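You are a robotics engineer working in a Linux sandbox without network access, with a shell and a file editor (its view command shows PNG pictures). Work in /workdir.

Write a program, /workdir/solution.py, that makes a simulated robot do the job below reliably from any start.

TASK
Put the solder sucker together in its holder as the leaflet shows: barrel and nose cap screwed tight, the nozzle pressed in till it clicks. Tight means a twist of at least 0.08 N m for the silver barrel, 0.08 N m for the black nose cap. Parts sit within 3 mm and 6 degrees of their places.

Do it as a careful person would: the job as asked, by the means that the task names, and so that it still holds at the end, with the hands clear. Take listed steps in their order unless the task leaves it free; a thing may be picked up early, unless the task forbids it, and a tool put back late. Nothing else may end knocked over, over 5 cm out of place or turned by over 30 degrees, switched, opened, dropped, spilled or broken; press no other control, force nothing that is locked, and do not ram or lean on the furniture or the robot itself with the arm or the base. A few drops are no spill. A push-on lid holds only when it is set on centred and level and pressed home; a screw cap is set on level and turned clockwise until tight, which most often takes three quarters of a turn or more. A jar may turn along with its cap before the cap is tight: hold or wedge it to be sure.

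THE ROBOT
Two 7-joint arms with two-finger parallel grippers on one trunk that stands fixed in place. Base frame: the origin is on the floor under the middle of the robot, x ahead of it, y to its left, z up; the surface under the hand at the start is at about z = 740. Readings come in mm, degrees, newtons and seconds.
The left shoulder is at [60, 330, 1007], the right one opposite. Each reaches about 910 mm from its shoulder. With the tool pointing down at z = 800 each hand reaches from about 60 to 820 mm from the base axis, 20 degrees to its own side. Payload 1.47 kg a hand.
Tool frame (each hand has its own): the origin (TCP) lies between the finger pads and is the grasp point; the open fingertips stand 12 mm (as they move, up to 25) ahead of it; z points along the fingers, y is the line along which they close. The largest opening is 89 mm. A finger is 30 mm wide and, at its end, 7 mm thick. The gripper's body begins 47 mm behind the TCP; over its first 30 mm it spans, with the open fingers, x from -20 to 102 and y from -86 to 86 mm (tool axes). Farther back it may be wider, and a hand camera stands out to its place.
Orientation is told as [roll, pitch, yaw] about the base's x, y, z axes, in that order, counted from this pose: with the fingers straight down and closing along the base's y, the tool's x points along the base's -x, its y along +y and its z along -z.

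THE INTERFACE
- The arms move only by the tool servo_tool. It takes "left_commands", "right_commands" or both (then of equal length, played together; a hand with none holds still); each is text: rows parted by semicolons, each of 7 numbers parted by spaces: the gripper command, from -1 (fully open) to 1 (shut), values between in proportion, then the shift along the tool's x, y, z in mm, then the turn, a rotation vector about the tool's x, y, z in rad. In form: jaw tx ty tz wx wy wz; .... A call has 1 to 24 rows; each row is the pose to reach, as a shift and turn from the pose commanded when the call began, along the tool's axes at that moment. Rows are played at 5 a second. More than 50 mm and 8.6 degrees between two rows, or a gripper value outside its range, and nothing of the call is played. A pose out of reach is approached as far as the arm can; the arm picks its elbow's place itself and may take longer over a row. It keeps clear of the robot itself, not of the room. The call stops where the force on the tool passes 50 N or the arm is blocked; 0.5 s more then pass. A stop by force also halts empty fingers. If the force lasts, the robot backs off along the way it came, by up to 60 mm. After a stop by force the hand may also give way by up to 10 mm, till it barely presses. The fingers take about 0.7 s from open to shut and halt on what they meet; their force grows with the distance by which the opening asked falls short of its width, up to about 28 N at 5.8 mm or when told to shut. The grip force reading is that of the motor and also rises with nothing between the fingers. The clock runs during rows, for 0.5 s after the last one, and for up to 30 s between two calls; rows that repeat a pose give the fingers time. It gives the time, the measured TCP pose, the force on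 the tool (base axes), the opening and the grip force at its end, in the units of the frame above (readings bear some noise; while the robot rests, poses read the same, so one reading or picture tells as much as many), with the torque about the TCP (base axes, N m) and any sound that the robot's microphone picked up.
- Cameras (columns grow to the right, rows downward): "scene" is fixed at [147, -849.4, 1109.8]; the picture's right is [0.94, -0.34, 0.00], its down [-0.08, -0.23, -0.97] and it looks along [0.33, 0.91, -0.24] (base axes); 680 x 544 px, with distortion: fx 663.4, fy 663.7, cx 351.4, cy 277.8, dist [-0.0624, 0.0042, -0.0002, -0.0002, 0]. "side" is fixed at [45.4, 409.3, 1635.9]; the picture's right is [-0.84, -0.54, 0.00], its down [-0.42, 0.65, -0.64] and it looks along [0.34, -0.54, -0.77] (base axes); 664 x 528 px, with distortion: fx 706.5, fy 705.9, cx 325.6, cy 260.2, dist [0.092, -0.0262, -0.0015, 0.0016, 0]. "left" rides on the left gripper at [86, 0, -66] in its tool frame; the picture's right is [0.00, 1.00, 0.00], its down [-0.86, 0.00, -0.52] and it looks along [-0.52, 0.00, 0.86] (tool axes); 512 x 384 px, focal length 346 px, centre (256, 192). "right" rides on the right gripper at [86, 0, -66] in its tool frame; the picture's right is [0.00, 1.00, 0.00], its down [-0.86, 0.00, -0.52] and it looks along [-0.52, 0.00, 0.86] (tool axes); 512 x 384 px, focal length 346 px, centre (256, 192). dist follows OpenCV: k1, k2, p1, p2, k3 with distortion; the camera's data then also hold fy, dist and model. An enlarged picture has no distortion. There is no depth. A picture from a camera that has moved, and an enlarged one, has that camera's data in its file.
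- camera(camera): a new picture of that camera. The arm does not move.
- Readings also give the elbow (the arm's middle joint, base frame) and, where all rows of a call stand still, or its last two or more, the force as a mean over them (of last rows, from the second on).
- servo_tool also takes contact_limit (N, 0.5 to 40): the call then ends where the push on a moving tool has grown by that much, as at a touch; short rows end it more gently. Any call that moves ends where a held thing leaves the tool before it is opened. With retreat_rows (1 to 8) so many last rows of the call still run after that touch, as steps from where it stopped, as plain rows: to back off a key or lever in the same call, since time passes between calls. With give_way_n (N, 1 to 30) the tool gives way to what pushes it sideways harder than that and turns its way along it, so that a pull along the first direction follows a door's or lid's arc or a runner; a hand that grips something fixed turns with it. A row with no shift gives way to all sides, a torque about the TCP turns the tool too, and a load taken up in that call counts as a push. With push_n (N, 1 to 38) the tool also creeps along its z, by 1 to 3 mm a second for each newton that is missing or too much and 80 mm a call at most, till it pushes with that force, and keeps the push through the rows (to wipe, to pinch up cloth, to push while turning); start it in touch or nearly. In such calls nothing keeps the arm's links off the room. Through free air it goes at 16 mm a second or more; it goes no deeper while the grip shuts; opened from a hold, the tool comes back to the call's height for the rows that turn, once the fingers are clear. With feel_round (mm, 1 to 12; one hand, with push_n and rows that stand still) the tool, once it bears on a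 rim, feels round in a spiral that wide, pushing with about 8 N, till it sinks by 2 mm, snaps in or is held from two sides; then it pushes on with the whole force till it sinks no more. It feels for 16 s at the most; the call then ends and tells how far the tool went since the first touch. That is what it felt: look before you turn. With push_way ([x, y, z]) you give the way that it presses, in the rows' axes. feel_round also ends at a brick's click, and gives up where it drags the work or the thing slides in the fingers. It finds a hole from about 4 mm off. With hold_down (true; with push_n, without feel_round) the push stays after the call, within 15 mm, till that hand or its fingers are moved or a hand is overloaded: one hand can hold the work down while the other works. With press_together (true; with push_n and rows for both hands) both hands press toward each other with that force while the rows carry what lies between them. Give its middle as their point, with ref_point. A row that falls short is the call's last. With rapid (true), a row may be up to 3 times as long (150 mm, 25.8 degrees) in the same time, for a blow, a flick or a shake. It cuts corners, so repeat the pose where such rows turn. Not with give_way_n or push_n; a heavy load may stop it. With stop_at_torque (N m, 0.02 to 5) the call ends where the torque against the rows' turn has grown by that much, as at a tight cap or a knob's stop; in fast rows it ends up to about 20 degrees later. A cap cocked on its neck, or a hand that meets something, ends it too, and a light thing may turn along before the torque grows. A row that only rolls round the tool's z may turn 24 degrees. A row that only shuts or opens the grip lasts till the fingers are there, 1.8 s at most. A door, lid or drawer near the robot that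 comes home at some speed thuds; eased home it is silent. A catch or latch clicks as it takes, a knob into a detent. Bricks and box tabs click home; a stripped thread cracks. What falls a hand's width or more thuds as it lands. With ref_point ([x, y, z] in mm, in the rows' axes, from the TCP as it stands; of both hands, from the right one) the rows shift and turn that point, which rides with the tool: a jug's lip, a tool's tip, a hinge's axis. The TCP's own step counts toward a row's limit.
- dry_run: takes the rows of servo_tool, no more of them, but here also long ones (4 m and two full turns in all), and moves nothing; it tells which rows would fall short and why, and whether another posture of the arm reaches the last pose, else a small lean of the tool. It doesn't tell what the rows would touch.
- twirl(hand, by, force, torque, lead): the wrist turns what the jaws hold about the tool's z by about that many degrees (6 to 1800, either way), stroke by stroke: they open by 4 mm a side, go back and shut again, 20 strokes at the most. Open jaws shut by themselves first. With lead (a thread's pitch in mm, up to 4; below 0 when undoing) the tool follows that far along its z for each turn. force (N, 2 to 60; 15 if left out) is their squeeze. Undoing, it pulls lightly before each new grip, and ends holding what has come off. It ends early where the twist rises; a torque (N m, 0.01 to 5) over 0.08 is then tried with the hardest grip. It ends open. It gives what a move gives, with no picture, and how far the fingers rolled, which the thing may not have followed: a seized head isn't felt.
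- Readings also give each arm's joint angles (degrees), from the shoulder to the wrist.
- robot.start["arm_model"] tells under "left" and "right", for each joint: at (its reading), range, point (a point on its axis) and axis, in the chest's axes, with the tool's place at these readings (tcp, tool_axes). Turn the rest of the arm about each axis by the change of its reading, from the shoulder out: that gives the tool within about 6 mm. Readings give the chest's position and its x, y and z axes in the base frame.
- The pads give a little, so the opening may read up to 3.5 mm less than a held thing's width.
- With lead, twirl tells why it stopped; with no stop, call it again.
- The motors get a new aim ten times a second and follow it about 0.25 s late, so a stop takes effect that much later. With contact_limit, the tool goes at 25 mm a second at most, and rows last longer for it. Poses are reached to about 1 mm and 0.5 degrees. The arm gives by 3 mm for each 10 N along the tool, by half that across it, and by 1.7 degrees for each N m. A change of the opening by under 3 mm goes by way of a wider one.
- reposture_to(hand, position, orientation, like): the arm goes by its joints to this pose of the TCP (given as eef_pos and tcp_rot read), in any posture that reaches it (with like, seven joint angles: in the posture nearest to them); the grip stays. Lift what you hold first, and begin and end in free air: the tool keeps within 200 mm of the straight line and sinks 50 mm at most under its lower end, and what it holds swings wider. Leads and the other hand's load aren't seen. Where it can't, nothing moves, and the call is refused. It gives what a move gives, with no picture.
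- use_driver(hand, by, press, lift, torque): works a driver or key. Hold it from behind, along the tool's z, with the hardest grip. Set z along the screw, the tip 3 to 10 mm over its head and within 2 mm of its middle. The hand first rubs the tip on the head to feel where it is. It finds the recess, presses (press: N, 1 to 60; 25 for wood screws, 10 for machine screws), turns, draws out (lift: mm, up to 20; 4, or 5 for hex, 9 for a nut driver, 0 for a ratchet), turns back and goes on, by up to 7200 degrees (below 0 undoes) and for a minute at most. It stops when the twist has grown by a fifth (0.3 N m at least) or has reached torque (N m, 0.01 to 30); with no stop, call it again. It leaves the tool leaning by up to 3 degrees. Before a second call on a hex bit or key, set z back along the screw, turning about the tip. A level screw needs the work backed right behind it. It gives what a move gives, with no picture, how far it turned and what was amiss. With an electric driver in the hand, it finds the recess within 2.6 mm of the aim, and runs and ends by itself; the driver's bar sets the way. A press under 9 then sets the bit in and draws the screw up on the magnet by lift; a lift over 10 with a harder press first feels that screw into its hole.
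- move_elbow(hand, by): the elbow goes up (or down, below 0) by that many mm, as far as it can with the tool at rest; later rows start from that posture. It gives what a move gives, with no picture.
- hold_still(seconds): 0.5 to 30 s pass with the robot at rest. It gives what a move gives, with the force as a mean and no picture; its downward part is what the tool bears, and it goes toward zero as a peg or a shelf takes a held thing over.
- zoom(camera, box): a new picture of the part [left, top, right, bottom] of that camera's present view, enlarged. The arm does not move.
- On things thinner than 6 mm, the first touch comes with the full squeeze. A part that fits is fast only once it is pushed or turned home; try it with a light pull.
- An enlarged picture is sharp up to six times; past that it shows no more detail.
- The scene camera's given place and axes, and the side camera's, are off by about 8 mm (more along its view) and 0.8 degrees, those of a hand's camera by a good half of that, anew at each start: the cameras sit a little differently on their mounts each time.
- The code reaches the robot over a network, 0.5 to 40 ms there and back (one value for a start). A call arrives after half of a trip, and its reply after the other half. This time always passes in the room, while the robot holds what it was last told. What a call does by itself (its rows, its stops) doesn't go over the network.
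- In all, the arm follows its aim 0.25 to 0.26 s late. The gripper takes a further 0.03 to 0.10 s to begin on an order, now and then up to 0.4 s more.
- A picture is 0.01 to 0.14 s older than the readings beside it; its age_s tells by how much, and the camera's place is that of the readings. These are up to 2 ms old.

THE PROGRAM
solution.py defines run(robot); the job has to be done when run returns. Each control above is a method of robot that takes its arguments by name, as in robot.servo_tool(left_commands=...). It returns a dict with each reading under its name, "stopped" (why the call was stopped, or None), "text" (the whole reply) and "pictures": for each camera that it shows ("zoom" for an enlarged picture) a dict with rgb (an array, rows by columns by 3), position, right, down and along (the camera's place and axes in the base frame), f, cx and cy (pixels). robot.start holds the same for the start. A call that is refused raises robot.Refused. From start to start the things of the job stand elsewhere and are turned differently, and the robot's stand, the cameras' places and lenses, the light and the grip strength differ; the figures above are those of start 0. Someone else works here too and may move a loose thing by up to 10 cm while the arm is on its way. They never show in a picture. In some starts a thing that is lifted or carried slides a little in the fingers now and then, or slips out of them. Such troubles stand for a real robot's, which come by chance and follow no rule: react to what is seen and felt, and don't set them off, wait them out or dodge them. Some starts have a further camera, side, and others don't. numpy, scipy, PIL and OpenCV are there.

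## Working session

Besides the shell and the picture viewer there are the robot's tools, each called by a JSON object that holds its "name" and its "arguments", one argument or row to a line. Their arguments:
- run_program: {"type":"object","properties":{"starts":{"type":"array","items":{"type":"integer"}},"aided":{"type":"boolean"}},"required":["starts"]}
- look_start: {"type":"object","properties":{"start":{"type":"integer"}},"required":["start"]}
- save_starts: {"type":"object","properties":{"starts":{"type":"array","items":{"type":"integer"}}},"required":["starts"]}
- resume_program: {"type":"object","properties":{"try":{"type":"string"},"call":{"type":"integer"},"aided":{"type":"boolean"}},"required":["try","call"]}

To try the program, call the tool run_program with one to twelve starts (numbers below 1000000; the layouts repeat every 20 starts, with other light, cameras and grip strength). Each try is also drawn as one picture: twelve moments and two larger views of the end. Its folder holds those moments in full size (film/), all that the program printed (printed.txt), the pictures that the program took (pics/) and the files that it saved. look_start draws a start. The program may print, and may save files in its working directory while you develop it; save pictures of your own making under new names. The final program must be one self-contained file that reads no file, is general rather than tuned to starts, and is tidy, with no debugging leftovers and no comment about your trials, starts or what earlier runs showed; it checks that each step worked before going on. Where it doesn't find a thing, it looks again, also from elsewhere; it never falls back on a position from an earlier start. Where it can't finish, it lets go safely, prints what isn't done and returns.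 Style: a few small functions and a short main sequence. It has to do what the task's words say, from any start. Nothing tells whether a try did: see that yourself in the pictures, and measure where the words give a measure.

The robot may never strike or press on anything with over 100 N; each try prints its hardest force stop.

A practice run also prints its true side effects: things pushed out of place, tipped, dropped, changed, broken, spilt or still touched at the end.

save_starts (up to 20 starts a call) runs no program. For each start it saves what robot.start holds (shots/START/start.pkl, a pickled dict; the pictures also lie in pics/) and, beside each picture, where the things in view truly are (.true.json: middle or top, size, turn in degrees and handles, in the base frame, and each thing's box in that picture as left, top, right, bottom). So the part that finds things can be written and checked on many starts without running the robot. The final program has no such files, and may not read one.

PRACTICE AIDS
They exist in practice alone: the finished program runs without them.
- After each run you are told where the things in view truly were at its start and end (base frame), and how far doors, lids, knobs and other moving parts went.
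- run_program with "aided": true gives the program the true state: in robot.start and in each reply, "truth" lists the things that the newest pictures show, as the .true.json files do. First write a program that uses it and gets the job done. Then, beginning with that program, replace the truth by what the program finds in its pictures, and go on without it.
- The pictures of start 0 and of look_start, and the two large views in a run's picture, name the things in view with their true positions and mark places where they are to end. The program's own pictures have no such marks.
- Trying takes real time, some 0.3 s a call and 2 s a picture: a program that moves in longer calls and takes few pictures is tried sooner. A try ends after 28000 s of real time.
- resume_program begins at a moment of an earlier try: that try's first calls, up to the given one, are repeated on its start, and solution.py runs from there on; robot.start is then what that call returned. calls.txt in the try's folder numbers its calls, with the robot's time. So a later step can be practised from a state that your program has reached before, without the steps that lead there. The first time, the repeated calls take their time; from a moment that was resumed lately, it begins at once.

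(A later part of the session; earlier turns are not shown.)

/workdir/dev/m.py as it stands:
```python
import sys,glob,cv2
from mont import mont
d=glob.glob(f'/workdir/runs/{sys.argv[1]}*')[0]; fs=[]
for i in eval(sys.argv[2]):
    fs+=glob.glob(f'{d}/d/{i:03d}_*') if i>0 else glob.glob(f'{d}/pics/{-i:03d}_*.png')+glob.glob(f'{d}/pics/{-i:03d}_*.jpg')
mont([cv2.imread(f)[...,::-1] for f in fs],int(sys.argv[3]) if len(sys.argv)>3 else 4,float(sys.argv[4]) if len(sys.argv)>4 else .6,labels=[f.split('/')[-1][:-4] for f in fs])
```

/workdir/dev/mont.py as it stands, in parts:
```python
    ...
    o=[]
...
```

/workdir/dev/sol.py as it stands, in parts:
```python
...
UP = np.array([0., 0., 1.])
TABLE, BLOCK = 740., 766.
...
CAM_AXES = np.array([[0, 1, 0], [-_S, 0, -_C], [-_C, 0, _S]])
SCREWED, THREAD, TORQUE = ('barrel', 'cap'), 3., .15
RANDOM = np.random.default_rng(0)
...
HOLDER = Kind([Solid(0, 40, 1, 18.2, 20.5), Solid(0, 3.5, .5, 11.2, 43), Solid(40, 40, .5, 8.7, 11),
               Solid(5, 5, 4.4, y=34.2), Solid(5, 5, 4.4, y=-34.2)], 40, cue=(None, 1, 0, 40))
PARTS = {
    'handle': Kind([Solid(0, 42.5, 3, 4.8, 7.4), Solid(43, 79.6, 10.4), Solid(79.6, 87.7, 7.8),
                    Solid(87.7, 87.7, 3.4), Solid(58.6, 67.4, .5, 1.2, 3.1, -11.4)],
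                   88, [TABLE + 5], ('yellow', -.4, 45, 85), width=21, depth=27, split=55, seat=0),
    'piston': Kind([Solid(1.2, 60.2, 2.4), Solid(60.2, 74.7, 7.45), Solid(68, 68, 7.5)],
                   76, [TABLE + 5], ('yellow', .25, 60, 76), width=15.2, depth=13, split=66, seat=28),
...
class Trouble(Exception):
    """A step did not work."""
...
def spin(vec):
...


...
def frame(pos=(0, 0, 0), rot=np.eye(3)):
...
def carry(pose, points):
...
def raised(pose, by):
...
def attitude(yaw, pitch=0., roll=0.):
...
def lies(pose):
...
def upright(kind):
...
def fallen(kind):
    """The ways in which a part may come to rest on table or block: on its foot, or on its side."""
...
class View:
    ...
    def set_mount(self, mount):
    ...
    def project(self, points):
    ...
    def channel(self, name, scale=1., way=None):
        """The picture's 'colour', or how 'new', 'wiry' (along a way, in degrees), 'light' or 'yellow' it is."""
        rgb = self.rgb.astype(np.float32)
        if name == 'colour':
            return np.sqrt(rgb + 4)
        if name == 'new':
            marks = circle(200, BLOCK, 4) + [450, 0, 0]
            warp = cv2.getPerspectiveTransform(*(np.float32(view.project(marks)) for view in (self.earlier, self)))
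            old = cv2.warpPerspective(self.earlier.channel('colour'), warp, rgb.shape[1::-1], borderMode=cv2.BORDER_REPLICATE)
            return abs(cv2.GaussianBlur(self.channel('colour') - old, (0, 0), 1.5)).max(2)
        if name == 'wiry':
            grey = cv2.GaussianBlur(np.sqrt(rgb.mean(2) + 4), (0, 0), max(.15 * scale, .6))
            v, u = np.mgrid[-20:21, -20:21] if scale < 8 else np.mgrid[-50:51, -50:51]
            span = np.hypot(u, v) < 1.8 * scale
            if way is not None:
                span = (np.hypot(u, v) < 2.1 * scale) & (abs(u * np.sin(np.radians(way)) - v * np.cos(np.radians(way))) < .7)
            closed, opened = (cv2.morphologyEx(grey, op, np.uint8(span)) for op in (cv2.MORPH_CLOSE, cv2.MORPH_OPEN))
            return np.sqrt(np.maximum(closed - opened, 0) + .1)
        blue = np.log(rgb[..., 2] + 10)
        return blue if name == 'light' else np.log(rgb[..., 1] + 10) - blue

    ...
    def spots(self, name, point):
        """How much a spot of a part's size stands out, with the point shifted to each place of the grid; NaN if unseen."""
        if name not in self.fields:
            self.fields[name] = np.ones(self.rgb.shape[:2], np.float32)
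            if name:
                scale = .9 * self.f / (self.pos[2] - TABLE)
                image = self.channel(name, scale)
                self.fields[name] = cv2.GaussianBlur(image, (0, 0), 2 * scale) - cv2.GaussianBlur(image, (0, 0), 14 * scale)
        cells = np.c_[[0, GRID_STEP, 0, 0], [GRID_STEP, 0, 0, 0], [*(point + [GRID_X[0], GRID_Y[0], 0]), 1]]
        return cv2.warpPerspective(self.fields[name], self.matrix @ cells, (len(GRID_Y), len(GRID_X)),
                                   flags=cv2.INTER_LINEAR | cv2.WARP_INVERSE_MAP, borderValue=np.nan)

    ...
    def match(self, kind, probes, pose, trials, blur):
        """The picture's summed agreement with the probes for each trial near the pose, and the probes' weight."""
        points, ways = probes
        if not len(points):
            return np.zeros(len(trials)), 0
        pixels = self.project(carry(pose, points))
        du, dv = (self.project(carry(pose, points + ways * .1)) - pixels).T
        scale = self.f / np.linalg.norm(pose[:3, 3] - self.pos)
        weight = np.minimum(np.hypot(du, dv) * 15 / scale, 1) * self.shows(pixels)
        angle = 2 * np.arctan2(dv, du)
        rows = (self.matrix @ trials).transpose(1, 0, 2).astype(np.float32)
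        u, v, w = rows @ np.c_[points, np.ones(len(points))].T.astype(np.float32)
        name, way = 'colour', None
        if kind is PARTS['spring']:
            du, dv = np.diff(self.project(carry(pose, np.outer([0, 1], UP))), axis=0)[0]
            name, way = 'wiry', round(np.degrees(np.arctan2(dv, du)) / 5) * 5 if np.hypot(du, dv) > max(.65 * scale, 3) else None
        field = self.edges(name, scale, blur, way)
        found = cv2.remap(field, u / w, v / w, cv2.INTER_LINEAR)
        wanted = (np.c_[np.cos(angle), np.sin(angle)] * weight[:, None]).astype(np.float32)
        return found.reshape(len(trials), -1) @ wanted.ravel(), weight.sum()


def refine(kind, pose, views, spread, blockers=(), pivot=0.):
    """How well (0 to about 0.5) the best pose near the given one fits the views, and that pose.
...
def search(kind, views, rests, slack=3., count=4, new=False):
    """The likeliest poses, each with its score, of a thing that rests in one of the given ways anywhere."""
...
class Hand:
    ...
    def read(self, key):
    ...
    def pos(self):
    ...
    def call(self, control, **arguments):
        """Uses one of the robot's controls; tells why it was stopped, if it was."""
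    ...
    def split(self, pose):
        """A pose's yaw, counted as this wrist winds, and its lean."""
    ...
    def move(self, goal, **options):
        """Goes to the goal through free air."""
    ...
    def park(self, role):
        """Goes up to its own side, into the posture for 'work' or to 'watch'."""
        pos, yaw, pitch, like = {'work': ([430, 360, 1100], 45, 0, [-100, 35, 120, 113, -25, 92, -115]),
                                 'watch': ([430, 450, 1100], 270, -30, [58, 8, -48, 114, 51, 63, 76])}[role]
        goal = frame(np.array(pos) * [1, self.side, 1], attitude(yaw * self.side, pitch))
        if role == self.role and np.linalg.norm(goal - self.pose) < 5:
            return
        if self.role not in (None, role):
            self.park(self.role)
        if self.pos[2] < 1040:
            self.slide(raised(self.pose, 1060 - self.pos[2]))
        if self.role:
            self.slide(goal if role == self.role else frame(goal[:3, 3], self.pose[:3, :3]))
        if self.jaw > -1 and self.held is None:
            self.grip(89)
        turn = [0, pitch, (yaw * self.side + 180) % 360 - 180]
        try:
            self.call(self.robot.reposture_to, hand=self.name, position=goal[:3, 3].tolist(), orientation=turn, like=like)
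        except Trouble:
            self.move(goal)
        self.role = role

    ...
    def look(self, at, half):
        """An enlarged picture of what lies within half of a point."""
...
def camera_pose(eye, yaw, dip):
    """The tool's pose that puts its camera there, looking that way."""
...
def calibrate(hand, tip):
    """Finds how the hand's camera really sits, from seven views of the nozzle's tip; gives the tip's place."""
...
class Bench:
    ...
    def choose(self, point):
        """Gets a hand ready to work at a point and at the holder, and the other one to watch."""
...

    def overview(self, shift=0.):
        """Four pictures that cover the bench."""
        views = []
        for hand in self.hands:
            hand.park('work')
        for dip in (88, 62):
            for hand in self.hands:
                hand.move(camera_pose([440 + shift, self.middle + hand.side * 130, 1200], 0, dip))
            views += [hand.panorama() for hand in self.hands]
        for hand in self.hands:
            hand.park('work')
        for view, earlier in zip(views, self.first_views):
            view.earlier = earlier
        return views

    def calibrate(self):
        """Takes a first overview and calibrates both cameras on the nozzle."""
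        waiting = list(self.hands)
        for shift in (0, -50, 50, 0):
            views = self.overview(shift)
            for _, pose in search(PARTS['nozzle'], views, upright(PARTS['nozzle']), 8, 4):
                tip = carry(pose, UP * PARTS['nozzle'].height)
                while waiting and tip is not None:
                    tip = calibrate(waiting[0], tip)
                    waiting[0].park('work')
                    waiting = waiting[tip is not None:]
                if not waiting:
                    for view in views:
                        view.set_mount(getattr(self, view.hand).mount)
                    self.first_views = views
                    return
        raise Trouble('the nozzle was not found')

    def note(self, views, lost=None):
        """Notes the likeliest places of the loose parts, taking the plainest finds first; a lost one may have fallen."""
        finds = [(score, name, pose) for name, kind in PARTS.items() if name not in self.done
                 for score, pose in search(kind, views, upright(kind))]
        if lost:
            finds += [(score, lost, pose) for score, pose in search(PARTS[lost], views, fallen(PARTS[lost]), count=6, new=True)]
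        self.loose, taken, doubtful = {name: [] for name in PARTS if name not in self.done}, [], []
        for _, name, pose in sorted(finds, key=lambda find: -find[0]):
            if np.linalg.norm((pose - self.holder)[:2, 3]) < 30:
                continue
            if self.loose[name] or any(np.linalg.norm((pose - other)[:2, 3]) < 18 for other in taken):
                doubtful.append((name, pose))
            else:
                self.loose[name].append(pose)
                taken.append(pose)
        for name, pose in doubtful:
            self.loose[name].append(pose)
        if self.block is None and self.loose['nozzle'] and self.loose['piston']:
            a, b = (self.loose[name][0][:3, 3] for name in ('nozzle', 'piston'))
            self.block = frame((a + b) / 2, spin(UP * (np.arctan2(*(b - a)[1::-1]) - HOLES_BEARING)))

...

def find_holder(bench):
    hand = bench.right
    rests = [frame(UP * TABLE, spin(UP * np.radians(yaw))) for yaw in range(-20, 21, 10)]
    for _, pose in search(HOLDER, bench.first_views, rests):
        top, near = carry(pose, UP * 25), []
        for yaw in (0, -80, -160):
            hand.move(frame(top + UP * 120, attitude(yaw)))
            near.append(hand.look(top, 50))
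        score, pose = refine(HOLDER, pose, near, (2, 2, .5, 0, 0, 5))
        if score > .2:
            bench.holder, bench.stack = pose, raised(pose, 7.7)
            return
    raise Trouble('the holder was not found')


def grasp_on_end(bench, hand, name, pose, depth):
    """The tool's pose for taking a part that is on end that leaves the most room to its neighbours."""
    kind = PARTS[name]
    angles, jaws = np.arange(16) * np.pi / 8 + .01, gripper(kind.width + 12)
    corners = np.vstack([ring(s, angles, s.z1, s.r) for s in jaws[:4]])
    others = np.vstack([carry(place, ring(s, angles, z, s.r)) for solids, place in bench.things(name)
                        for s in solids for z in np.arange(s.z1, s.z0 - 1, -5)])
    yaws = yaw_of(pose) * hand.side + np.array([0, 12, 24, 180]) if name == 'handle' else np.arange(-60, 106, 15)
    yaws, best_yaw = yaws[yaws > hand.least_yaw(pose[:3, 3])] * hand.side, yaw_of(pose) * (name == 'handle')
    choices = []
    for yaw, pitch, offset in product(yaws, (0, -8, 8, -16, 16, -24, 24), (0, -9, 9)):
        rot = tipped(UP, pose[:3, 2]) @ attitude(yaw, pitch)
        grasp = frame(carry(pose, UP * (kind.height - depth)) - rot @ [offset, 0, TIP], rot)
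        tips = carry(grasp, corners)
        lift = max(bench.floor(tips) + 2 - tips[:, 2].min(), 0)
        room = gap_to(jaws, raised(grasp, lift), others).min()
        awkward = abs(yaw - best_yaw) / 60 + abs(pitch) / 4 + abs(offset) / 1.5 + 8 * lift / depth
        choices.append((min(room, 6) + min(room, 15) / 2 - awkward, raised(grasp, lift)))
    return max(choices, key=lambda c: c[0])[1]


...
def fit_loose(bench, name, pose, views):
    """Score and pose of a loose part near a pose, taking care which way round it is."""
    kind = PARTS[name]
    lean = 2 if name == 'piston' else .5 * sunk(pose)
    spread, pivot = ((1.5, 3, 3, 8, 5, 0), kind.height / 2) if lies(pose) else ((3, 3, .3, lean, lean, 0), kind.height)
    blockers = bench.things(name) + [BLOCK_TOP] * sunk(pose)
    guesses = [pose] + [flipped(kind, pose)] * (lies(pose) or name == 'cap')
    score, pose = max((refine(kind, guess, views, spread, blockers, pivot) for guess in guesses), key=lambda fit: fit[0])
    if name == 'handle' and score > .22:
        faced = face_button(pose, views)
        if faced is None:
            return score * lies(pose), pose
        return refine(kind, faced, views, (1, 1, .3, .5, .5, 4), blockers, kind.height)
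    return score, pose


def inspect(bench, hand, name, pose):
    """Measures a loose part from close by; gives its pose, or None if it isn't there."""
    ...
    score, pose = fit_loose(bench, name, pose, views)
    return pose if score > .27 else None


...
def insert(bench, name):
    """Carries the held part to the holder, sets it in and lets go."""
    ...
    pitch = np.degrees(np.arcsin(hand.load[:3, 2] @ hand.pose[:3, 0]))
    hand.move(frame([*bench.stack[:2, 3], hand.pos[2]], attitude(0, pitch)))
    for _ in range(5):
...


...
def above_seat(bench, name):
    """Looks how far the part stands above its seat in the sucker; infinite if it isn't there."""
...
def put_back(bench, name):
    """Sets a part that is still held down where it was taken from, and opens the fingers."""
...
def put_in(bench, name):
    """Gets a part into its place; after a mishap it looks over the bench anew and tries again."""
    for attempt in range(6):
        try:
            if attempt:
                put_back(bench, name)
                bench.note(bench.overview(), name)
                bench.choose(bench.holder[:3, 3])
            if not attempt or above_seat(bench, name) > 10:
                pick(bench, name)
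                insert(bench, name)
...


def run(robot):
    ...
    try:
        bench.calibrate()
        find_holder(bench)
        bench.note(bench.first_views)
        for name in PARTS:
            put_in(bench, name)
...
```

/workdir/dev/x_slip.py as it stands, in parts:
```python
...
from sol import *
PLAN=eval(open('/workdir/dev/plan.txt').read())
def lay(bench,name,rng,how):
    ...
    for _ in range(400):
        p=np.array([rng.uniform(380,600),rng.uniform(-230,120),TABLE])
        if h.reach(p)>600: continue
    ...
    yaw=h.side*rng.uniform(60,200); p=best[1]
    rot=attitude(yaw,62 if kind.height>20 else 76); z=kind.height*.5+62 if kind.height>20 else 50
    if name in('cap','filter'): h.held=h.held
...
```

```bash
cd /workdir; for k in 0 2 9; do echo == $k; sed -n '/SABOTAGE/,$p' runs/027_start$k/o.txt | grep -v '^\[' | grep -v "search" | cut -c1-210 | head -34; done
```

```text
== 0
  SABOTAGE filter lay
>> A try at the filter failed: sabotage
  note filter 45 s
  loose {'filter': [557, -231, 740], 'cap': [306, 70, 766], 'nozzle': [272, 45, 760]}
  fit stack 0.32 foot [434.66 -99.32 747.69] axis [ 0.11 -0.02] yaw 0.4 | moved [-0.15  0.45  0.  ] top [-0.15  0.45  0.  ] pics [43]
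0.75693464 0.00039882958 
;   fit filter 0.51 foot [ 557.45 -230.94  738.81] axis [0. 0.] yaw 0.0 | moved [ 0.45  0.06 -1.19] top [ 0.45  0.06 -1.19] pics [44, 45]
  fit filter 0.38 foot [ 436.31 -100.41  921.32] axis [ 0.42 -0.09] yaw 0.4 | moved [0.56 0.78 1.91] top [0.56 0.78 1.91] pics [46, 47, 48]
  fit stack 0.43 foot [434.81 -99.96 748.33] axis [ 0.22 -0.08] yaw 0.8 | moved [-0.01 -0.19  0.64] top [ 0.27 -0.34  0.64] pics [49, 50, 51]
0.794057 0.7841239 
;   fit cap 0.38 foot [305.95  69.88 766.06] axis [0. 0.] yaw 0.0 | moved [-0.55 -0.62  0.06] top [-0.55 -0.62  0.06] pics [53, 54]
  SABOTAGE cap flip
  REFUSED reposture_to right [0, -30, 90]
  REFUSED reposture_to left [0, 0, 45]
  note cap 39 s
  loose {'cap': [306, 70, 766], 'nozzle': [274, 45, 760]}
  fit cap 0.09 foot [ 437.36 -100.79  890.44] axis [-0.81  0.25] yaw 1.0 | moved [ 2.   -0.67 -4.88] top [ 1.72 -0.58 -4.88] pics [55, 56]
  fit cap 0.35 foot [305.71  70.99 782.3 ] axis [0. 0.] yaw 0.0 | moved [-0.79 -0.49 -0.3 ] top [-0.79 -0.49 -0.3 ] pics [57, 58]
  REFUSED reposture_to left [0, 0, 45]
  fit cap 0.47 foot [437.86 -97.03 918.14] axis [ 0.55 -0.56] yaw -0.1 | moved [ 1.21 -0.08 -0.26] top [ 1.3  -0.15 -0.26] pics [59, 60, 61]
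  fit stack 0.47 foot [434.88 -99.33 747.67] axis [ 0.05 -0.07] yaw 0.9 | moved [ 0.08  0.63 -0.67] top [-0.38  0.67 -0.67] pics [62, 63, 64]
  fit cap 0.41 foot [ 435.16 -100.13  894.91] axis [-0.23  0.37] yaw 0.8 | moved [ 0.16 -0.64  0.25] top [ 0.08 -0.51  0.25] pics [65, 66]
  fit nozzle 0.46 foot [273.96  45.32 759.71] axis [0.1  0.08] yaw -0.0 | moved [ 0.46  0.32 -0.29] top [ 0.51  0.36 -0.29] pics [67, 68]
  fit nozzle 0.26 foot [ 435.64 -100.69  926.81] axis [-0.21 -0.22] yaw 0.4 | moved [ 0.09 -0.53  0.8 ] top [-0.16 -0.57  0.8 ] pics [69, 70, 71]
  fit stack 0.43 foot [435.26 -99.61 748.67] axis [ 0.05 -0.06] yaw 0.3 | moved [ 0.38 -0.29  1.01] top [ 0.39 -0.26  1.01] pics [72, 73, 74]
real 1197 calls 734 rss 320
== 2
  SABOTAGE piston lay
>> A try at the piston failed: sabotage
  note piston 52 s
  loose {'piston': [245, -157, 748], 'barrel': [554, -56, 740], 'spring': [284, -38, 740], 'filter': [430, 162, 766], 'cap': [474, 98, 766], 'nozzle': [431, 66, 760]}
  fit piston 0.12 foot [483.83 -51.87 767.16] axis [1.18 1.07] yaw 2.8 | moved [-0.62 -1.72 -8.62] top [ 0.93 -0.29 -8.65] pics [14, 15]
  fit piston 0.08 foot [ 243.9  -154.53  749.02] axis [34.74 45.35] yaw 53.0 | moved [ 1.42 -2.01  1.02] top [-4.49 -0.73  0.78] pics [16, 17, 18]
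  fit piston 0.06 foot [423.   154.42 745.13] axis [ 0.89 -2.11] yaw 0.0 | moved [-8.   -3.08  0.13] top [-6.81 -5.88  0.07] pics [19, 20]
  fit piston 0.24 foot [570.81 119.14 749.91] axis [  1.27 -57.28] yaw -88.1 | moved [ 2.31 -0.37  1.35] top [1.81 1.17 1.33] pics [21, 22, 23]
#243 t432.8 servo_tool right n7 {} -> [570.9, 89.0, 1041.1] [-0.4, 0.1, 92.5] F[0.3, 0.2, -0.4] T[-0.05, 0.0, 0.0] gap 88.7 0.1 
  fit piston 0.09 foot [295.41 -87.03 777.32] axis [-33.85 -45.82] yaw -126.5 | moved [ 3.72  1.1  -0.33] top [-4.41  1.05 -0.77] pics [24, 25, 26]
  fit piston 0.27 foot [570.26 122.02 777.65] axis [  1.09 -57.28] yaw -88.2 | moved [ 4.05 -7.37  0.25] top [ 3.35 -5.58  0.23] pics [27, 28, 29]
  fit piston 0.27 foot [566.19  89.11 766.28] axis [-0.96 57.29] yaw -88.3 | moved [-7.32  1.63  1.01] top [-6.9   3.58  0.98] pics [30, 31, 32]
#276 t510.0 servo_tool right n3 {'contact_limit': 4} -> [565.5, 141.1, 791.0] [0.1, -0.3, 90.8] F[-0.5, 0.2, 1.0] T[-0.01, 0.02, -0.01] gap 27.7 0.4 stopped in row 3 (right hand): the force on the tool changed 
>> A try at the piston failed: the right hand did not get to [565. 140. 788.]: stopped in row 3 (right hand): the force on the tool changed by as much as was asked; the commanded pose now lies on the row's line
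#279 t518.6 servo_tool right n9 {} -> [564.5, 140.6, 971.5] [-0.1, -0.4, 90.8] F[0.8, -0.1, -0.7] T[-0.03, -0.04, 0.01] gap 27.7 0.1 
  note piston 100 s
  loose {'piston': [245, -157, 748], 'barrel': [554, -56, 740], 'spring': [284, -38, 740], 'filter': [430, 160, 766], 'cap': [473, 96, 766], 'nozzle': [431, 66, 760]}
  fit piston 0.17 foot [483.61 -50.85 767.59] axis [1.06 1.05] yaw -1.2 | moved [-0.85 -0.71 -8.19] top [ 0.54  0.71 -8.22] pics [33, 34]
  fit piston 0.09 foot [ 241.27 -155.22  746.99] axis [36.23 44.35] yaw -127.9 | moved [-0.61 -3.71 -1.09] top [ 1.61 -0.05 -1.21] pics [35, 36, 37]
  fit piston 0.06 foot [423.49 153.26 745.02] axis [ 1.03 -0.44] yaw 0.0 | moved [-9.01 -2.74  0.02] top [-7.64 -3.33  0.  ] pics [38, 39]
  fit piston 0.28 foot [566.15  91.44 767.  ] axis [-0.83 57.28] yaw -88.4 | moved [-6.6   1.62  1.83] top [-5.18  3.74  1.79] pics [40, 41, 42]
#354 t653.7 servo_tool right n3 {'contact_limit': 4} -> [565.1, 141.3, 791.2] [0.0, -0.7, 90.7] F[-0.5, 0.6, 0.4] T[-0.05, -0.01, -0.01] gap 26.6 0.1 stopped in row 2 (right hand): the force on the tool changed
>> A try at the piston failed: the right hand did not get to [565. 142. 790.]: stopped in row 2 (right hand): the force on the tool changed by as much as was asked; the commanded pose now lies on the row's line
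#357 t661.6 servo_tool right n9 {} -> [565.7, 139.5, 974.2] [0.0, -0.9, 90.6] F[-0.3, 0.6, 0.7] T[0.04, -0.01, 0.0] gap 26.6 0.1 
  note piston 78 s
  loose {'piston': [245, -157, 748], 'barrel': [554, -56, 740], 'spring': [284, -38, 740], 'filter': [430, 162, 766], 'cap': [474, 96, 766], 'nozzle': [431, 66, 760]}
  fit piston 0.11 foot [483.54 -51.09 766.77] axis [1.42 0.48] yaw -1.2 | moved [-0.91 -0.94 -9.01] top [ 0.96 -0.28 -9.04] pics [43, 44]
  fit piston 0.07 foot [ 241.22 -154.76  746.51] axis [36.15 44.41] yaw -127.8 | moved [-1.09 -4.03 -0.75] top [ 1.52 -0.5  -0.87] pics [45, 46, 47]
  fit piston 0.05 foot [423.17 153.43 744.96] axis [ 1.77 -0.76] yaw 0.0 | moved [-9.33 -2.57 -0.04] top [-6.99 -3.57 -0.08] pics [48, 49]
  fit piston 0.27 foot [565.7  122.16 767.34] axis [  1.19 -57.28] yaw 91.8 | moved [-6.26 -2.81 -0.07] top [-5.18 -1.16 -0.1 ] pics [50, 51, 52]
  fit piston 0.17 foot [571.46 125.74 750.14] axis [ -1.12 -57.23] yaw -91.8 | moved [ 2.54  0.69 -0.75] top [-0.8  -1.06 -0.84] pics [53, 54, 55]
  fit piston 0.27 foot [566.16  90.44 766.89] axis [-0.95 57.28] yaw -88.3 | moved [-6.71  1.65  2.34] top [-5.94  3.61  2.31] pics [56, 57, 58]
>> A try at the piston failed: the fingers have met something
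#463 t882.1 servo_tool right n9 {} -> [564.4, 140.4, 973.3] [-0.1, -0.8, 90.7] F[0.6, -0.5, 0.2] T[0.03, 0.0, -0.02] gap 26.9 0.0 
== 9
  SABOTAGE barrel lay
>> A try at the barrel failed: sabotage
  note barrel 58 s
  loose {'barrel': [484, -283, 750], 'spring': [497, -52, 740], 'filter': [372, 190, 766], 'cap': [348, 123, 766], 'nozzle': [482, -210, 760]}
  fit barrel 0.06 foot [436.21  -2.22 830.55] axis [-0.06  0.57] yaw -2.7 | moved [ 1.11 -1.8   2.  ] top [ 0.94 -1.05  1.99] pics [24, 25]
  fit barrel 0.49 foot [ 483.69 -283.27  749.4 ] axis [-0.76 57.29] yaw 91.6 | moved [-0.1   0.11  0.19] top [-0.42  2.3   0.16] pics [26, 27, 28]
#295 t476.8 servo_tool right n3 {'contact_limit': 4} -> [483.4, -253.6, 784.5] [0.2, -0.1, 90.7] F[-0.6, -0.6, 1.8] T[-0.01, 0.05, 0.02] gap 30.5 0.6 stopped in row 1 (right hand): the force on the tool changed
>> A try at the barrel failed: the right hand did not get to [ 483. -254.  770.]: stopped in row 1 (right hand): the force on the tool changed by as much as was asked; the commanded pose now lies on the row's l
  note barrel 110 s
  loose {'barrel': [484, -283, 750], 'spring': [497, -52, 740], 'filter': [372, 190, 766], 'cap': [348, 123, 766], 'nozzle': [482, -210, 760]}
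  fit barrel 0.09 foot [432.75  -0.19 829.19] axis [ 2.43 -0.18] yaw -1.3 | moved [-2.37  0.19  0.64] top [0.72 0.   0.57] pics [29, 30]
  fit barrel 0.50 foot [ 483.58 -283.16  748.92] axis [-0.73 57.29] yaw 91.6 | moved [-0.58 -0.    0.3 ] top [-0.74  2.22  0.27] pics [31, 32, 33]
#357 t586.4 servo_tool right n3 {'contact_limit': 4} -> [483.4, -255.7, 784.9] [-0.2, 0.5, 90.7] F[-0.8, 0.3, 1.2] T[0.0, 0.02, -0.01] gap 30.8 0.4 stopped in row 1 (right hand): the force on the tool changed b
>> A try at the barrel failed: the right hand did not get to [ 483. -254.  770.]: stopped in row 1 (right hand): the force on the tool changed by as much as was asked; the commanded pose now lies on the row's l
  note barrel 89 s
  loose {'barrel': [484, -283, 750], 'spring': [497, -52, 740], 'filter': [372, 190, 766], 'cap': [348, 123, 766], 'nozzle': [482, -210, 760]}
  fit barrel 0.07 foot [436.     1.72 831.31] axis [ 0.15 -0.86] yaw -1.8 | moved [0.85 2.14 2.76] top [0.98 1.03 2.75] pics [34, 35]
  fit barrel 0.47 foot [ 483.62 -283.11  749.3 ] axis [-0.73 57.29] yaw -88.4 | moved [-0.2   0.04  0.35] top [-0.12  2.27  0.32] pics [36, 37, 38]
#419 t696.8 servo_tool right n3 {'contact_limit': 4} -> [483.3, -253.5, 784.7] [0.5, -0.1, 90.8] F[0.8, -0.1, 1.4] T[-0.02, 0.05, 0.04] gap 31.1 0.1 stopped in row 1 (right hand): the force on the tool changed 
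>> A try at the barrel failed: the right hand did not get to [ 483. -254.  770.]: stopped in row 1 (right hand): the force on the tool changed by as much as was asked; the commanded pose now lies on the row's l
  note barrel 75 s
  loose {'barrel': [484, -283, 750], 'spring': [497, -54, 740], 'filter': [372, 190, 766], 'cap': [348, 122, 766], 'nozzle': [482, -210, 760]}
  fit barrel 0.09 foot [432.01  -0.1  831.13] axis [ 2.24 -0.78] yaw -1.4 | moved [-3.12  0.27  2.58] top [-0.26 -0.71  2.52] pics [39, 40]
  fit barrel 0.49 foot [ 483.75 -283.17  749.03] axis [-0.83 57.29] yaw 91.6 | moved [-0.47  0.17  0.29] top [-0.67  2.27  0.26] pics [41, 42, 43]
#481 t806.5 servo_tool right n3 {'contact_limit': 4} -> [483.8, -254.5, 784.7] [0.2, 0.5, 90.7] F[0.0, -0.1, 1.7] T[-0.01, -0.01, -0.03] gap 30.6 0.5 stopped in row 1 (right hand): the force on the tool changed
>> A try at the barrel failed: the right hand did not get to [ 483. -254.  770.]: stopped in row 1 (right hand): the force on the tool changed by as much as was asked; the commanded pose now lies on the row's l
  note barrel 77 s
  loose {'barrel': [484, -283, 750], 'spring': [497, -54, 740], 'filter': [371, 190, 766], 'cap': [348, 123, 766], 'nozzle': [482, -210, 760]}
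  fit barrel 0.08 foot [432.37  -0.38 830.53] axis [ 2.26 -0.43] yaw -1.1 | moved [-2.76 -0.01  1.97] top [ 0.12 -0.52  1.92] pics [44, 45]
  fit barrel 0.50 foot [ 483.6  -283.13  748.88] axis [-0.81 57.29] yaw 91.6 | moved [-0.62  0.02  0.34] top [-0.89  2.15  0.31] pics [46, 47, 48]
#543 t916.7 servo_tool right n3 {'contact_limit': 4} -> [483.5, -254.6, 784.6] [-0.1, 0.6, 90.9] F[-0.8, -0.3, 2.1] T[-0.03, 0.05, 0.01] gap 31.4 0.3 stopped in row 1 (right hand): the force on the tool changed
>> A try at the barrel failed: the right hand did not get to [ 483. -254.  770.]: stopped in row 1 (right hand): the force on the tool changed by as much as was asked; the commanded pose now lies on the row's l
>> Not put in: barrel, spring, filter, cap, nozzle; the barrel could not be put in
real 1137 calls 548 rss 380
```

```bash
cd /workdir; python dev/m.py 027_start2 "[16,17,18,24,25,26]" 3 0.6; grep -n "search piston" runs/027_start2/o.txt | sed -n 3p | cut -c1-250; sed -n '/SABOTAGE spring/,/SABOTAGE filter/p' runs/027_start7/o.txt | grep -v '^\[' | grep -v search | cut -c1-200
```

```text
27:  search piston [(0.1, 245, -157, 748, 54), (0.07, 574, 45, 748, 92), (0.06, 251, -149, 774, 54), (0.06, 566, 46, 774, 92), (0.06, 565, 88, 774, 92), (0.06, 574, 63, 748, 92)]
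  SABOTAGE spring drop
#300 t536.2 servo_tool right n3 {} -> [542.0, -192.7, 979.5] [0.4, 0.4, -29.9] F[0.5, -0.1, 0.4] T[0.0, -0.01, -0.03] gap 19.7 0.0 heard: thud
>> A try at the spring failed: sabotage
  note spring 69 s
  loose {'spring': [554, -198, 740], 'filter': [502, 4, 766], 'cap': [545, 18, 766], 'nozzle': [486, -68, 760]}
  fit stack 0.30 foot [ 487.47 -199.4   747.8 ] axis [-0.74 -0.15] yaw -0.7 | moved [2.82 0.4  0.  ] top [2.82 0.4  0.  ] pics [34]
-1.6234484 -1.9412386 
;   fit spring 0.41 foot [ 554.06 -197.69  740.04] axis [0. 0.] yaw 0.0 | moved [0.06 0.31 0.04] top [0.06 0.31 0.04] pics [35, 36]
  fit spring 0.34 foot [ 481.23 -199.31  919.36] axis [-0.21 -0.28] yaw 0.7 | moved [-1.03  0.57 -0.37] top [-0.69  0.31 -0.37] pics [37, 38, 39]
  fit stack 0.42 foot [ 484.28 -199.7   747.82] axis [-0.02 -0.02] yaw -1.1 | moved [-0.36  0.06  0.06] top [1.58 0.43 0.05] pics [40, 41, 42]
-0.04710102 -1.5997581 
;   fit filter 0.47 foot [502.34   5.3  765.92] axis [0. 0.] yaw 0.0 | moved [ 0.84  0.8  -0.08] top [ 0.84  0.8  -0.08] pics [44, 45]
  SABOTAGE filter drop
```

View /workdir/dev/v.jpg

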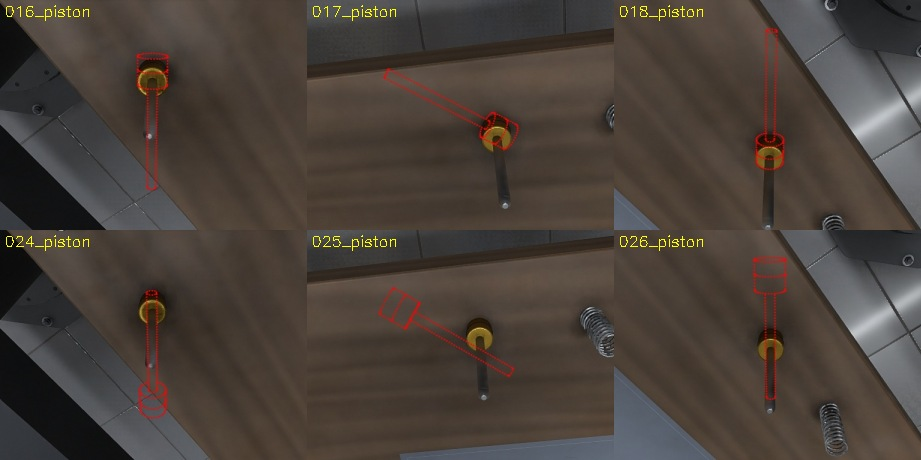

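```bash
cd /workdir; python - <<'E'
import re,glob,numpy as np
for d in sorted(glob.glob('runs/01[89]_*')+glob.glob('runs/02[0-7]_*')):
    try: L=open(d+'/o.txt').read().split('\n')
    except: continue
    for l in L:
        m=re.search(r'fit (\w+) ([\d.]+) foot \[(.*?)\].*moved \[(.*?)\] top \[(.*?)\] pics \[(.*?)\]',l)
        if m and m[1] not in('stack','holder') and len(m[6].split(','))==3:
            f=np.array(m[3].split(),float); mv=np.array(m[4].split(),float); tp=np.array(m[5].split(),float)
            if f[2]>790 and (abs(mv[2])>1.9 or abs(tp[:2]).max()>2.2): print(d[5:],m[1],m[2],mv,tp)
        if 'left the tool' in l or 'slipped' in l: print(d[5:],l[:200])
E
grep -n -B3 -A2 "left the tool" runs/023_start124/c.txt runs/022_start110/c.txt | cut -c1-230
```

```text
021_start87 handle 0.40 [ 0.5  -0.1   1.94] [-0.7  -0.08  1.93]
021_start91 handle 0.39 [ 0.2  -0.28  2.42] [-0.63 -0.24  2.42]
022_start110 handle 0.40 [-0.33 -0.55  2.4 ] [-1.28  0.71  2.39]
022_start110 #351 t586.8 servo_tool right n6 {} -> [458.3, 80.0, 962.3] [0.8, -0.4, -15.2] F[-0.8, 0.1, -0.7] T[0.02, -0.02, -0.02] gap 0.0 20.4 heard: thud stopped in row 6 (right hand): the held thing left the t
022_start110 >> Trying again: the right hand did not get to [460.  82. 961.]: stopped in row 6 (right hand): the held thing left the tool; the commanded pose is now the measured one
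022_start111 spring 0.30 [0.02 1.22 2.  ] [0.06 0.34 1.99]
022_start114 handle 0.41 [-0.28 -0.76  2.04] [-0.85 -0.    2.04]
022_start116 filter 0.35 [-0.27 -0.15  2.04] [-0.27 -0.15  2.04]
023_start124 #341 t590.0 servo_tool right n7 {} -> [485.7, -50.9, 959.1] [0.2, -0.2, 0.0] F[-0.1, 0.0, -0.6] T[-0.02, -0.02, 0.0] gap 0.1 19.4 stopped in row 7 (right hand): the held thing left the tool; the comma
023_start124 >> A try at the filter failed: the right hand did not get to [486. -50. 960.]: stopped in row 7 (right hand): the held thing left the tool; the commanded pose is now the measured one
026_start9 #726 t1318.0 servo_tool right n7 {} -> [584.7, -200.3, 940.5] [-0.3, 2.2, 84.9] F[1.0, -0.7, 3.0] T[0.07, -0.01, 0.01] gap 0.0 12.1 heard: thud stopped in row 6 (right hand): the held thing left the t
026_start9 >> A try at the nozzle failed: the right hand did not get to [ 583. -199.  959.]: stopped in row 6 (right hand): the held thing left the tool; the commanded pose is now the measured one
027_start0 filter 0.38 [0.56 0.78 1.91] [0.56 0.78 1.91]
runs/023_start124/c.txt-259-#338 t584.8 servo_tool right n4 {} -> [430.1, 119.1, 796.5] [0.0, 0.1, 15.1] F[-0.1, 0.7, 0.7] T[0.03, -0.01, 0.02] gap 15.0 21.9  [-103.8, -37.5, 149.7, 99.5, 23.8, 49.5, -159.7]
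runs/023_start124/c.txt-260-#339 t586.5 servo_tool right n6 {} -> [430.6, 118.8, 824.6] [0.0, 0.1, 15.1] F[0.5, 0.5, 0.0] T[0.0, 0.0, 0.03] gap 15.0 22.2  [-102.7, -35.0, 148.0, 98.7, 22.4, 52.8, -158.9]
runs/023_start124/c.txt-261-#340 t588.2 servo_tool right n6 {} -> [430.4, 119.3, 959.6] [0.0, 0.0, 15.1] F[-0.9, 0.1, 0.2] T[-0.01, 0.04, 0.05] gap 15.0 22.0  [-101.3, -26.0, 144.4, 88.7, 15.8, 70.4, -154.5]
runs/023_start124/c.txt:262:#341 t590.0 servo_tool right n7 {} -> [485.7, -50.9, 959.1] [0.2, -0.2, 0.0] F[-0.1, 0.0, -0.6] T[-0.02, -0.02, 0.0] gap 0.1 19.4 stopped in row 7 (right hand): the held thing left the tool; the command
runs/023_start124/c.txt-263-#342 t591.1 servo_tool right n3 {} -> [485.4, -50.5, 959.1] [0.2, -0.2, 0.0] F[-0.5, -0.1, -0.5] T[0.03, 0.0, -0.02] gap 0.1 18.9  [-103.0, -10.9, 133.2, 108.9, 9.0, 63.6, -153.3]
runs/023_start124/c.txt-264-#343 t592.8 servo_tool right n4 {} -> [485.4, -50.5, 959.1] [0.2, -0.2, 0.0] F[-0.4, 1.1, 0.4] T[0.01, -0.01, -0.01] gap 26.6 0.1  [-103.0, -10.9, 133.2, 108.9, 9.0, 63.6, -153.3]
--
runs/022_start110/c.txt-267-#348 t582.1 servo_tool right n4 {} -> [459.3, 81.7, 798.4] [0.3, -0.4, -14.7] F[1.9, 0.5, 15.4] T[-0.16, 0.02, 0.02] gap 14.3 26.2  [-104.1, -37.0, 145.3, 102.1, 26.7, 48.8, -136.4]
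runs/022_start110/c.txt-268-#349 t583.8 servo_tool right n6 {} -> [455.5, 80.7, 815.5] [-0.1, 0.0, -14.6] F[0.2, 0.1, -0.2] T[0.01, -0.01, 0.02] gap 14.3 26.2  [-103.0, -35.1, 144.0, 102.1, 25.6, 51.3, -135.8]
runs/022_start110/c.txt-269-#350 t585.1 servo_tool right n4 {} -> [459.5, 81.5, 826.9] [0.3, -0.1, -15.1] F[-0.4, -0.3, 0.4] T[0.0, 0.01, 0.0] gap 14.3 26.0  [-102.9, -34.4, 143.3, 101.3, 25.3, 52.3, -135.3]
runs/022_start110/c.txt:270:#351 t586.8 servo_tool right n6 {} -> [458.3, 80.0, 962.3] [0.8, -0.4, -15.2] F[-0.8, 0.1, -0.7] T[0.02, -0.02, -0.02] gap 0.0 20.4 heard: thud stopped in row 6 (right hand): the held thing left the too
runs/022_start110/c.txt-271-#352 t587.9 servo_tool right n3 {} -> [458.3, 80.1, 961.9] [0.7, -0.4, -15.2] F[-0.7, -0.2, 0.1] T[-0.01, -0.02, -0.01] gap 0.0 20.7  [-101.1, -23.9, 139.7, 92.7, 16.5, 68.6, -129.7]
runs/022_start110/c.txt-272-#353 t589.4 servo_tool right n4 {} -> [458.7, 81.0, 961.9] [0.7, -0.4, -15.2] F[0.2, -0.7, 0.2] T[-0.01, 0.01, -0.01] gap 26.6 0.2  [-101.2, -24.1, 139.7, 92.5, 16.6, 68.7, -129.7]
```

```bash
cd /workdir; cp dev/sol.py dev/sol_v6a.py; python - <<'E'
s=open('dev/sol.py').read()
def rep(old,new):
    global s
    assert s.count(old)==1,(s.count(old),old)
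    s=s.replace(old,new)
rep("SCREWED, THREAD, TORQUE =","OVERVIEW_SHIFTS = (0, 0, -50, 50, 0)\nSCREWED, THREAD, TORQUE =")
rep("    def overview(self, shift=0.):\n        \"\"\"Four pictures that cover the bench.\"\"\"","    def overview(self, shift):\n        \"\"\"Four pictures that cover the bench, from places that are shifted ahead by so much.\"\"\"")
a=s.index("    def calibrate(self):"); b=s.index("    def note(self, views")
s=s[:a]+s[b:]
a=s.index("def find_holder(bench):"); b=s.index("def grasp_on_end(")
s=s[:a]+'''def calibrate_cameras(bench, views):
    """Calibrates both hands' cameras on the nozzle; tells whether it was found."""
    nozzle = PARTS['nozzle']
    for _, pose in search(nozzle, views, upright(nozzle), slack=8):
        tip = carry(pose, UP * nozzle.height)
        for hand in bench.hands:
            if tip is not None and not hand.mount.any():
                tip = calibrate(hand, tip)
                hand.park('work')
        if tip is not None:
            for view in views:
                view.set_mount(getattr(bench, view.hand).mount)
            return True
    return False


def find_holder(bench, views):
    """Measures the holder from close by; tells whether it was found."""
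    hand = bench.right
    rests = [frame(UP * TABLE, spin(UP * np.radians(yaw))) for yaw in range(-20, 21, 10)]
    for _, pose in search(HOLDER, views, rests):
        top, near = carry(pose, UP * 25), []
        for yaw in (0, -80, -160):
            hand.near(frame(top + UP * 120, attitude(yaw)))
            near.append(hand.look(top, 50))
        score, pose = refine(HOLDER, pose, near, (2, 2, .5, 0, 0, 5))
        if score > .2:
            bench.holder, bench.stack = pose, raised(pose, 7.7)
            return True
    return False


def survey(bench):
    """Finds the holder and the parts, looking from other places if need be."""
    for shift in OVERVIEW_SHIFTS[1:]:
        views = bench.overview(shift)
        if calibrate_cameras(bench, views) and find_holder(bench, views):
            bench.first_views = views
            return bench.note(views)
    raise Trouble('the nozzle or the holder was not found')


'''+s[b:]
rep("    return pose if score > .27 else None\n","    return pose if score > (.33 if lies(pose) and name != 'spring' else .27) else None\n")
rep("hand.pos[2]], attitude(0, pitch)))","hand.pos[2]], attitude(0, pitch)), step=20)")
rep("""    for attempt in range(6):
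        try:
            if attempt:
                put_back(bench, name)
                bench.note(bench.overview(), name)
                bench.choose(bench.holder[:3, 3])
            if not attempt or above_seat(bench, name) > 10:
""","""    for shift in (None, *OVERVIEW_SHIFTS):
        try:
            if shift is not None:
                put_back(bench, name)
                bench.note(bench.overview(shift), name)
                bench.choose(bench.holder[:3, 3])
            if shift is None or above_seat(bench, name) > 10:
""")
rep("""        bench.calibrate()
        find_holder(bench)
        bench.note(bench.first_views)
""","        survey(bench)\n")
open('dev/sol.py','w').write(s)
E
awk 'length>120{print FILENAME": "FNR": "length}' dev/sol.py; python -c "import sys; sys.path.insert(0,'dev'); import sol"; python -m pyflakes dev/sol.py 2>&1 | head
```

```text
dev/sol.py: 218: 126
dev/sol.py: 225: 125
dev/sol.py: 236: 123
dev/sol.py: 242: 124
dev/sol.py: 276: 129
dev/sol.py: 512: 122
dev/sol.py: 619: 121
dev/sol.py: 623: 128
dev/sol.py: 739: 121
python3.13: No module named pyflakes
```

```bash
cd /workdir; python - <<'E'
s=open('dev/sol.py').read()
def rep(old,new):
    global s
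    assert s.count(old)==1,(s.count(old),old)
    s=s.replace(old,new)
rep("""            old = cv2.warpPerspective(self.earlier.channel('colour'), warp, rgb.shape[1::-1], borderMode=cv2.BORDER_REPLICATE)
""","""            old = cv2.warpPerspective(self.earlier.channel('colour'), warp, rgb.shape[1::-1],
                                      borderMode=cv2.BORDER_REPLICATE)
""")
rep("""                span = (np.hypot(u, v) < 2.1 * scale) & (abs(u * np.sin(np.radians(way)) - v * np.cos(np.radians(way))) < .7)
""","""                across = u * np.sin(np.radians(way)) - v * np.cos(np.radians(way))
                span = (np.hypot(u, v) < 2.1 * scale) & (abs(across) < .7)
""")
rep('''"""How much a spot of a part's size stands out, with the point shifted to each place of the grid; NaN if unseen."""''',
    '''"""How much a small spot stands out, with the point shifted to each place of the grid; NaN if unseen."""''')
rep("""                self.fields[name] = cv2.GaussianBlur(image, (0, 0), 2 * scale) - cv2.GaussianBlur(image, (0, 0), 14 * scale)
""","""                spot, around = (cv2.GaussianBlur(image, (0, 0), size * scale) for size in (2, 14))
                self.fields[name] = spot - around
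""")
rep("""        name, way = 'colour', None
        if kind is PARTS['spring']:
            du, dv = np.diff(self.project(carry(pose, np.outer([0, 1], UP))), axis=0)[0]
            name, way = 'wiry', round(np.degrees(np.arctan2(dv, du)) / 5) * 5 if np.hypot(du, dv) > max(.65 * scale, 3) else None
""","""        name, way = 'wiry' if kind is PARTS['spring'] else 'colour', None
        du, dv = np.diff(self.project(carry(pose, np.outer([0, 1], UP))), axis=0)[0]
        if name == 'wiry' and np.hypot(du, dv) > max(.65 * scale, 3):
            way = round(np.degrees(np.arctan2(dv, du)) / 5) * 5
""")
rep("""            self.call(self.robot.reposture_to, hand=self.name, position=goal[:3, 3].tolist(), orientation=turn, like=like)
""","""            self.call(self.robot.reposture_to, hand=self.name, position=place, orientation=turn, like=like)
""")
rep("""        goal = frame(np.array(pos) * [1, self.side, 1], attitude(yaw * self.side, pitch))
""","""        place, turn = [x, y * self.side, z], [0, pitch, (yaw * self.side + 180) % 360 - 180]
        goal = frame(place, attitude(yaw * self.side, pitch))
""")
rep("""        turn = [0, pitch, (yaw * self.side + 180) % 360 - 180]
""","")
rep("""        pos, yaw, pitch, like = {'work': ([430, 360, 1100], 45, 0, [-100, 35, 120, 113, -25, 92, -115]),
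                                 'watch': ([430, 450, 1100], 270, -30, [58, 8, -48, 114, 51, 63, 76])}[role]
""","""        (x, y, z), yaw, pitch, like = POSTURES[role]
""")
rep("OVERVIEW_SHIFTS = (0, 0, -50, 50, 0)\n","""# Where the left hand waits (the right one opposite): place, yaw, pitch and the joint angles to keep near to.
POSTURES = {'work': ((430, 360, 1100), 45, 0, [-100, 35, 120, 113, -25, 92, -115]),
            'watch': ((430, 450, 1100), 270, -30, [58, 8, -48, 114, 51, 63, 76])}
OVERVIEW_SHIFTS = (0, 0, -50, 50, 0)
""")
rep('''"""Notes the likeliest places of the loose parts, taking the plainest finds first; a lost one may have fallen."""''',
    '''"""Notes the likeliest places of the loose parts, the plainest finds first; a lost one may have fallen."""''')
rep("""            finds += [(score, lost, pose) for score, pose in search(PARTS[lost], views, fallen(PARTS[lost]), count=6, new=True)]
""","""            finds += [(score, lost, pose)
                      for score, pose in search(PARTS[lost], views, fallen(PARTS[lost]), count=6, new=True)]
""")
rep("""    score, pose = max((refine(kind, guess, views, spread, blockers, pivot) for guess in guesses), key=lambda fit: fit[0])
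""","""    fits = [refine(kind, guess, views, spread, blockers, pivot) for guess in guesses]
    score, pose = max(fits, key=lambda fit: fit[0])
""")
rep("hand.move(camera_pose([440 + shift","hand.near(camera_pose([440 + shift")
open('dev/sol.py','w').write(s)
open('dev/plan.txt','w').write("{3:dict(piston='lay',spring='lay',cap='lay'),5:dict(spring='lay',filter='lay',nozzle='lay'),11:dict(barrel='lay',filter='lay',cap='lay'),14:dict(handle='lay',nozzle='lay')}")
E
awk 'length>120{print FILENAME": "FNR": "length}' dev/sol.py; python -c "import sys; sys.path.insert(0,'dev'); import sol"
python - <<'E'
s=open('/workdir/dev/x_slip.py').read()
s=s.replace("rot=attitude(yaw,62 if kind.height>20 else 76); z=kind.height*.5+62 if kind.height>20 else 50","rot=attitude(yaw,66 if kind.height>20 else 76); z=kind.height*.4+34 if kind.height>20 else 42")
s=s.replace("rng.uniform(380,600),rng.uniform(-230,120)","rng.uniform(380,560),rng.uniform(-200,120)")
open('/workdir/dev/x_slip.py','w').write(s)
E
cp dev/x_slip.py solution.py; sed -n 20,27p solution.py
```

```text
        if best is None or min(room,110)>best[0]: best=(min(room,110),p)
    yaw=h.side*rng.uniform(60,200); p=best[1]
    rot=attitude(yaw,66 if kind.height>20 else 76); z=kind.height*.4+34 if kind.height>20 else 42
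    if name in('cap','filter'): h.held=h.held
    h.move(frame([*p[:2],1000],attitude(yaw))); h.move(frame([*p[:2],1000],rot))
    h.near(frame(p+UP*(z-10)-rot[:,2]*(26+kind.height*.3),rot)); h.grip(kind.width+14); h.held=None; h.grip(kind.width+14)
    h.near(raised(h.pose,120)); h.near(frame(h.pos,attitude(yaw)))
def run(robot):
```

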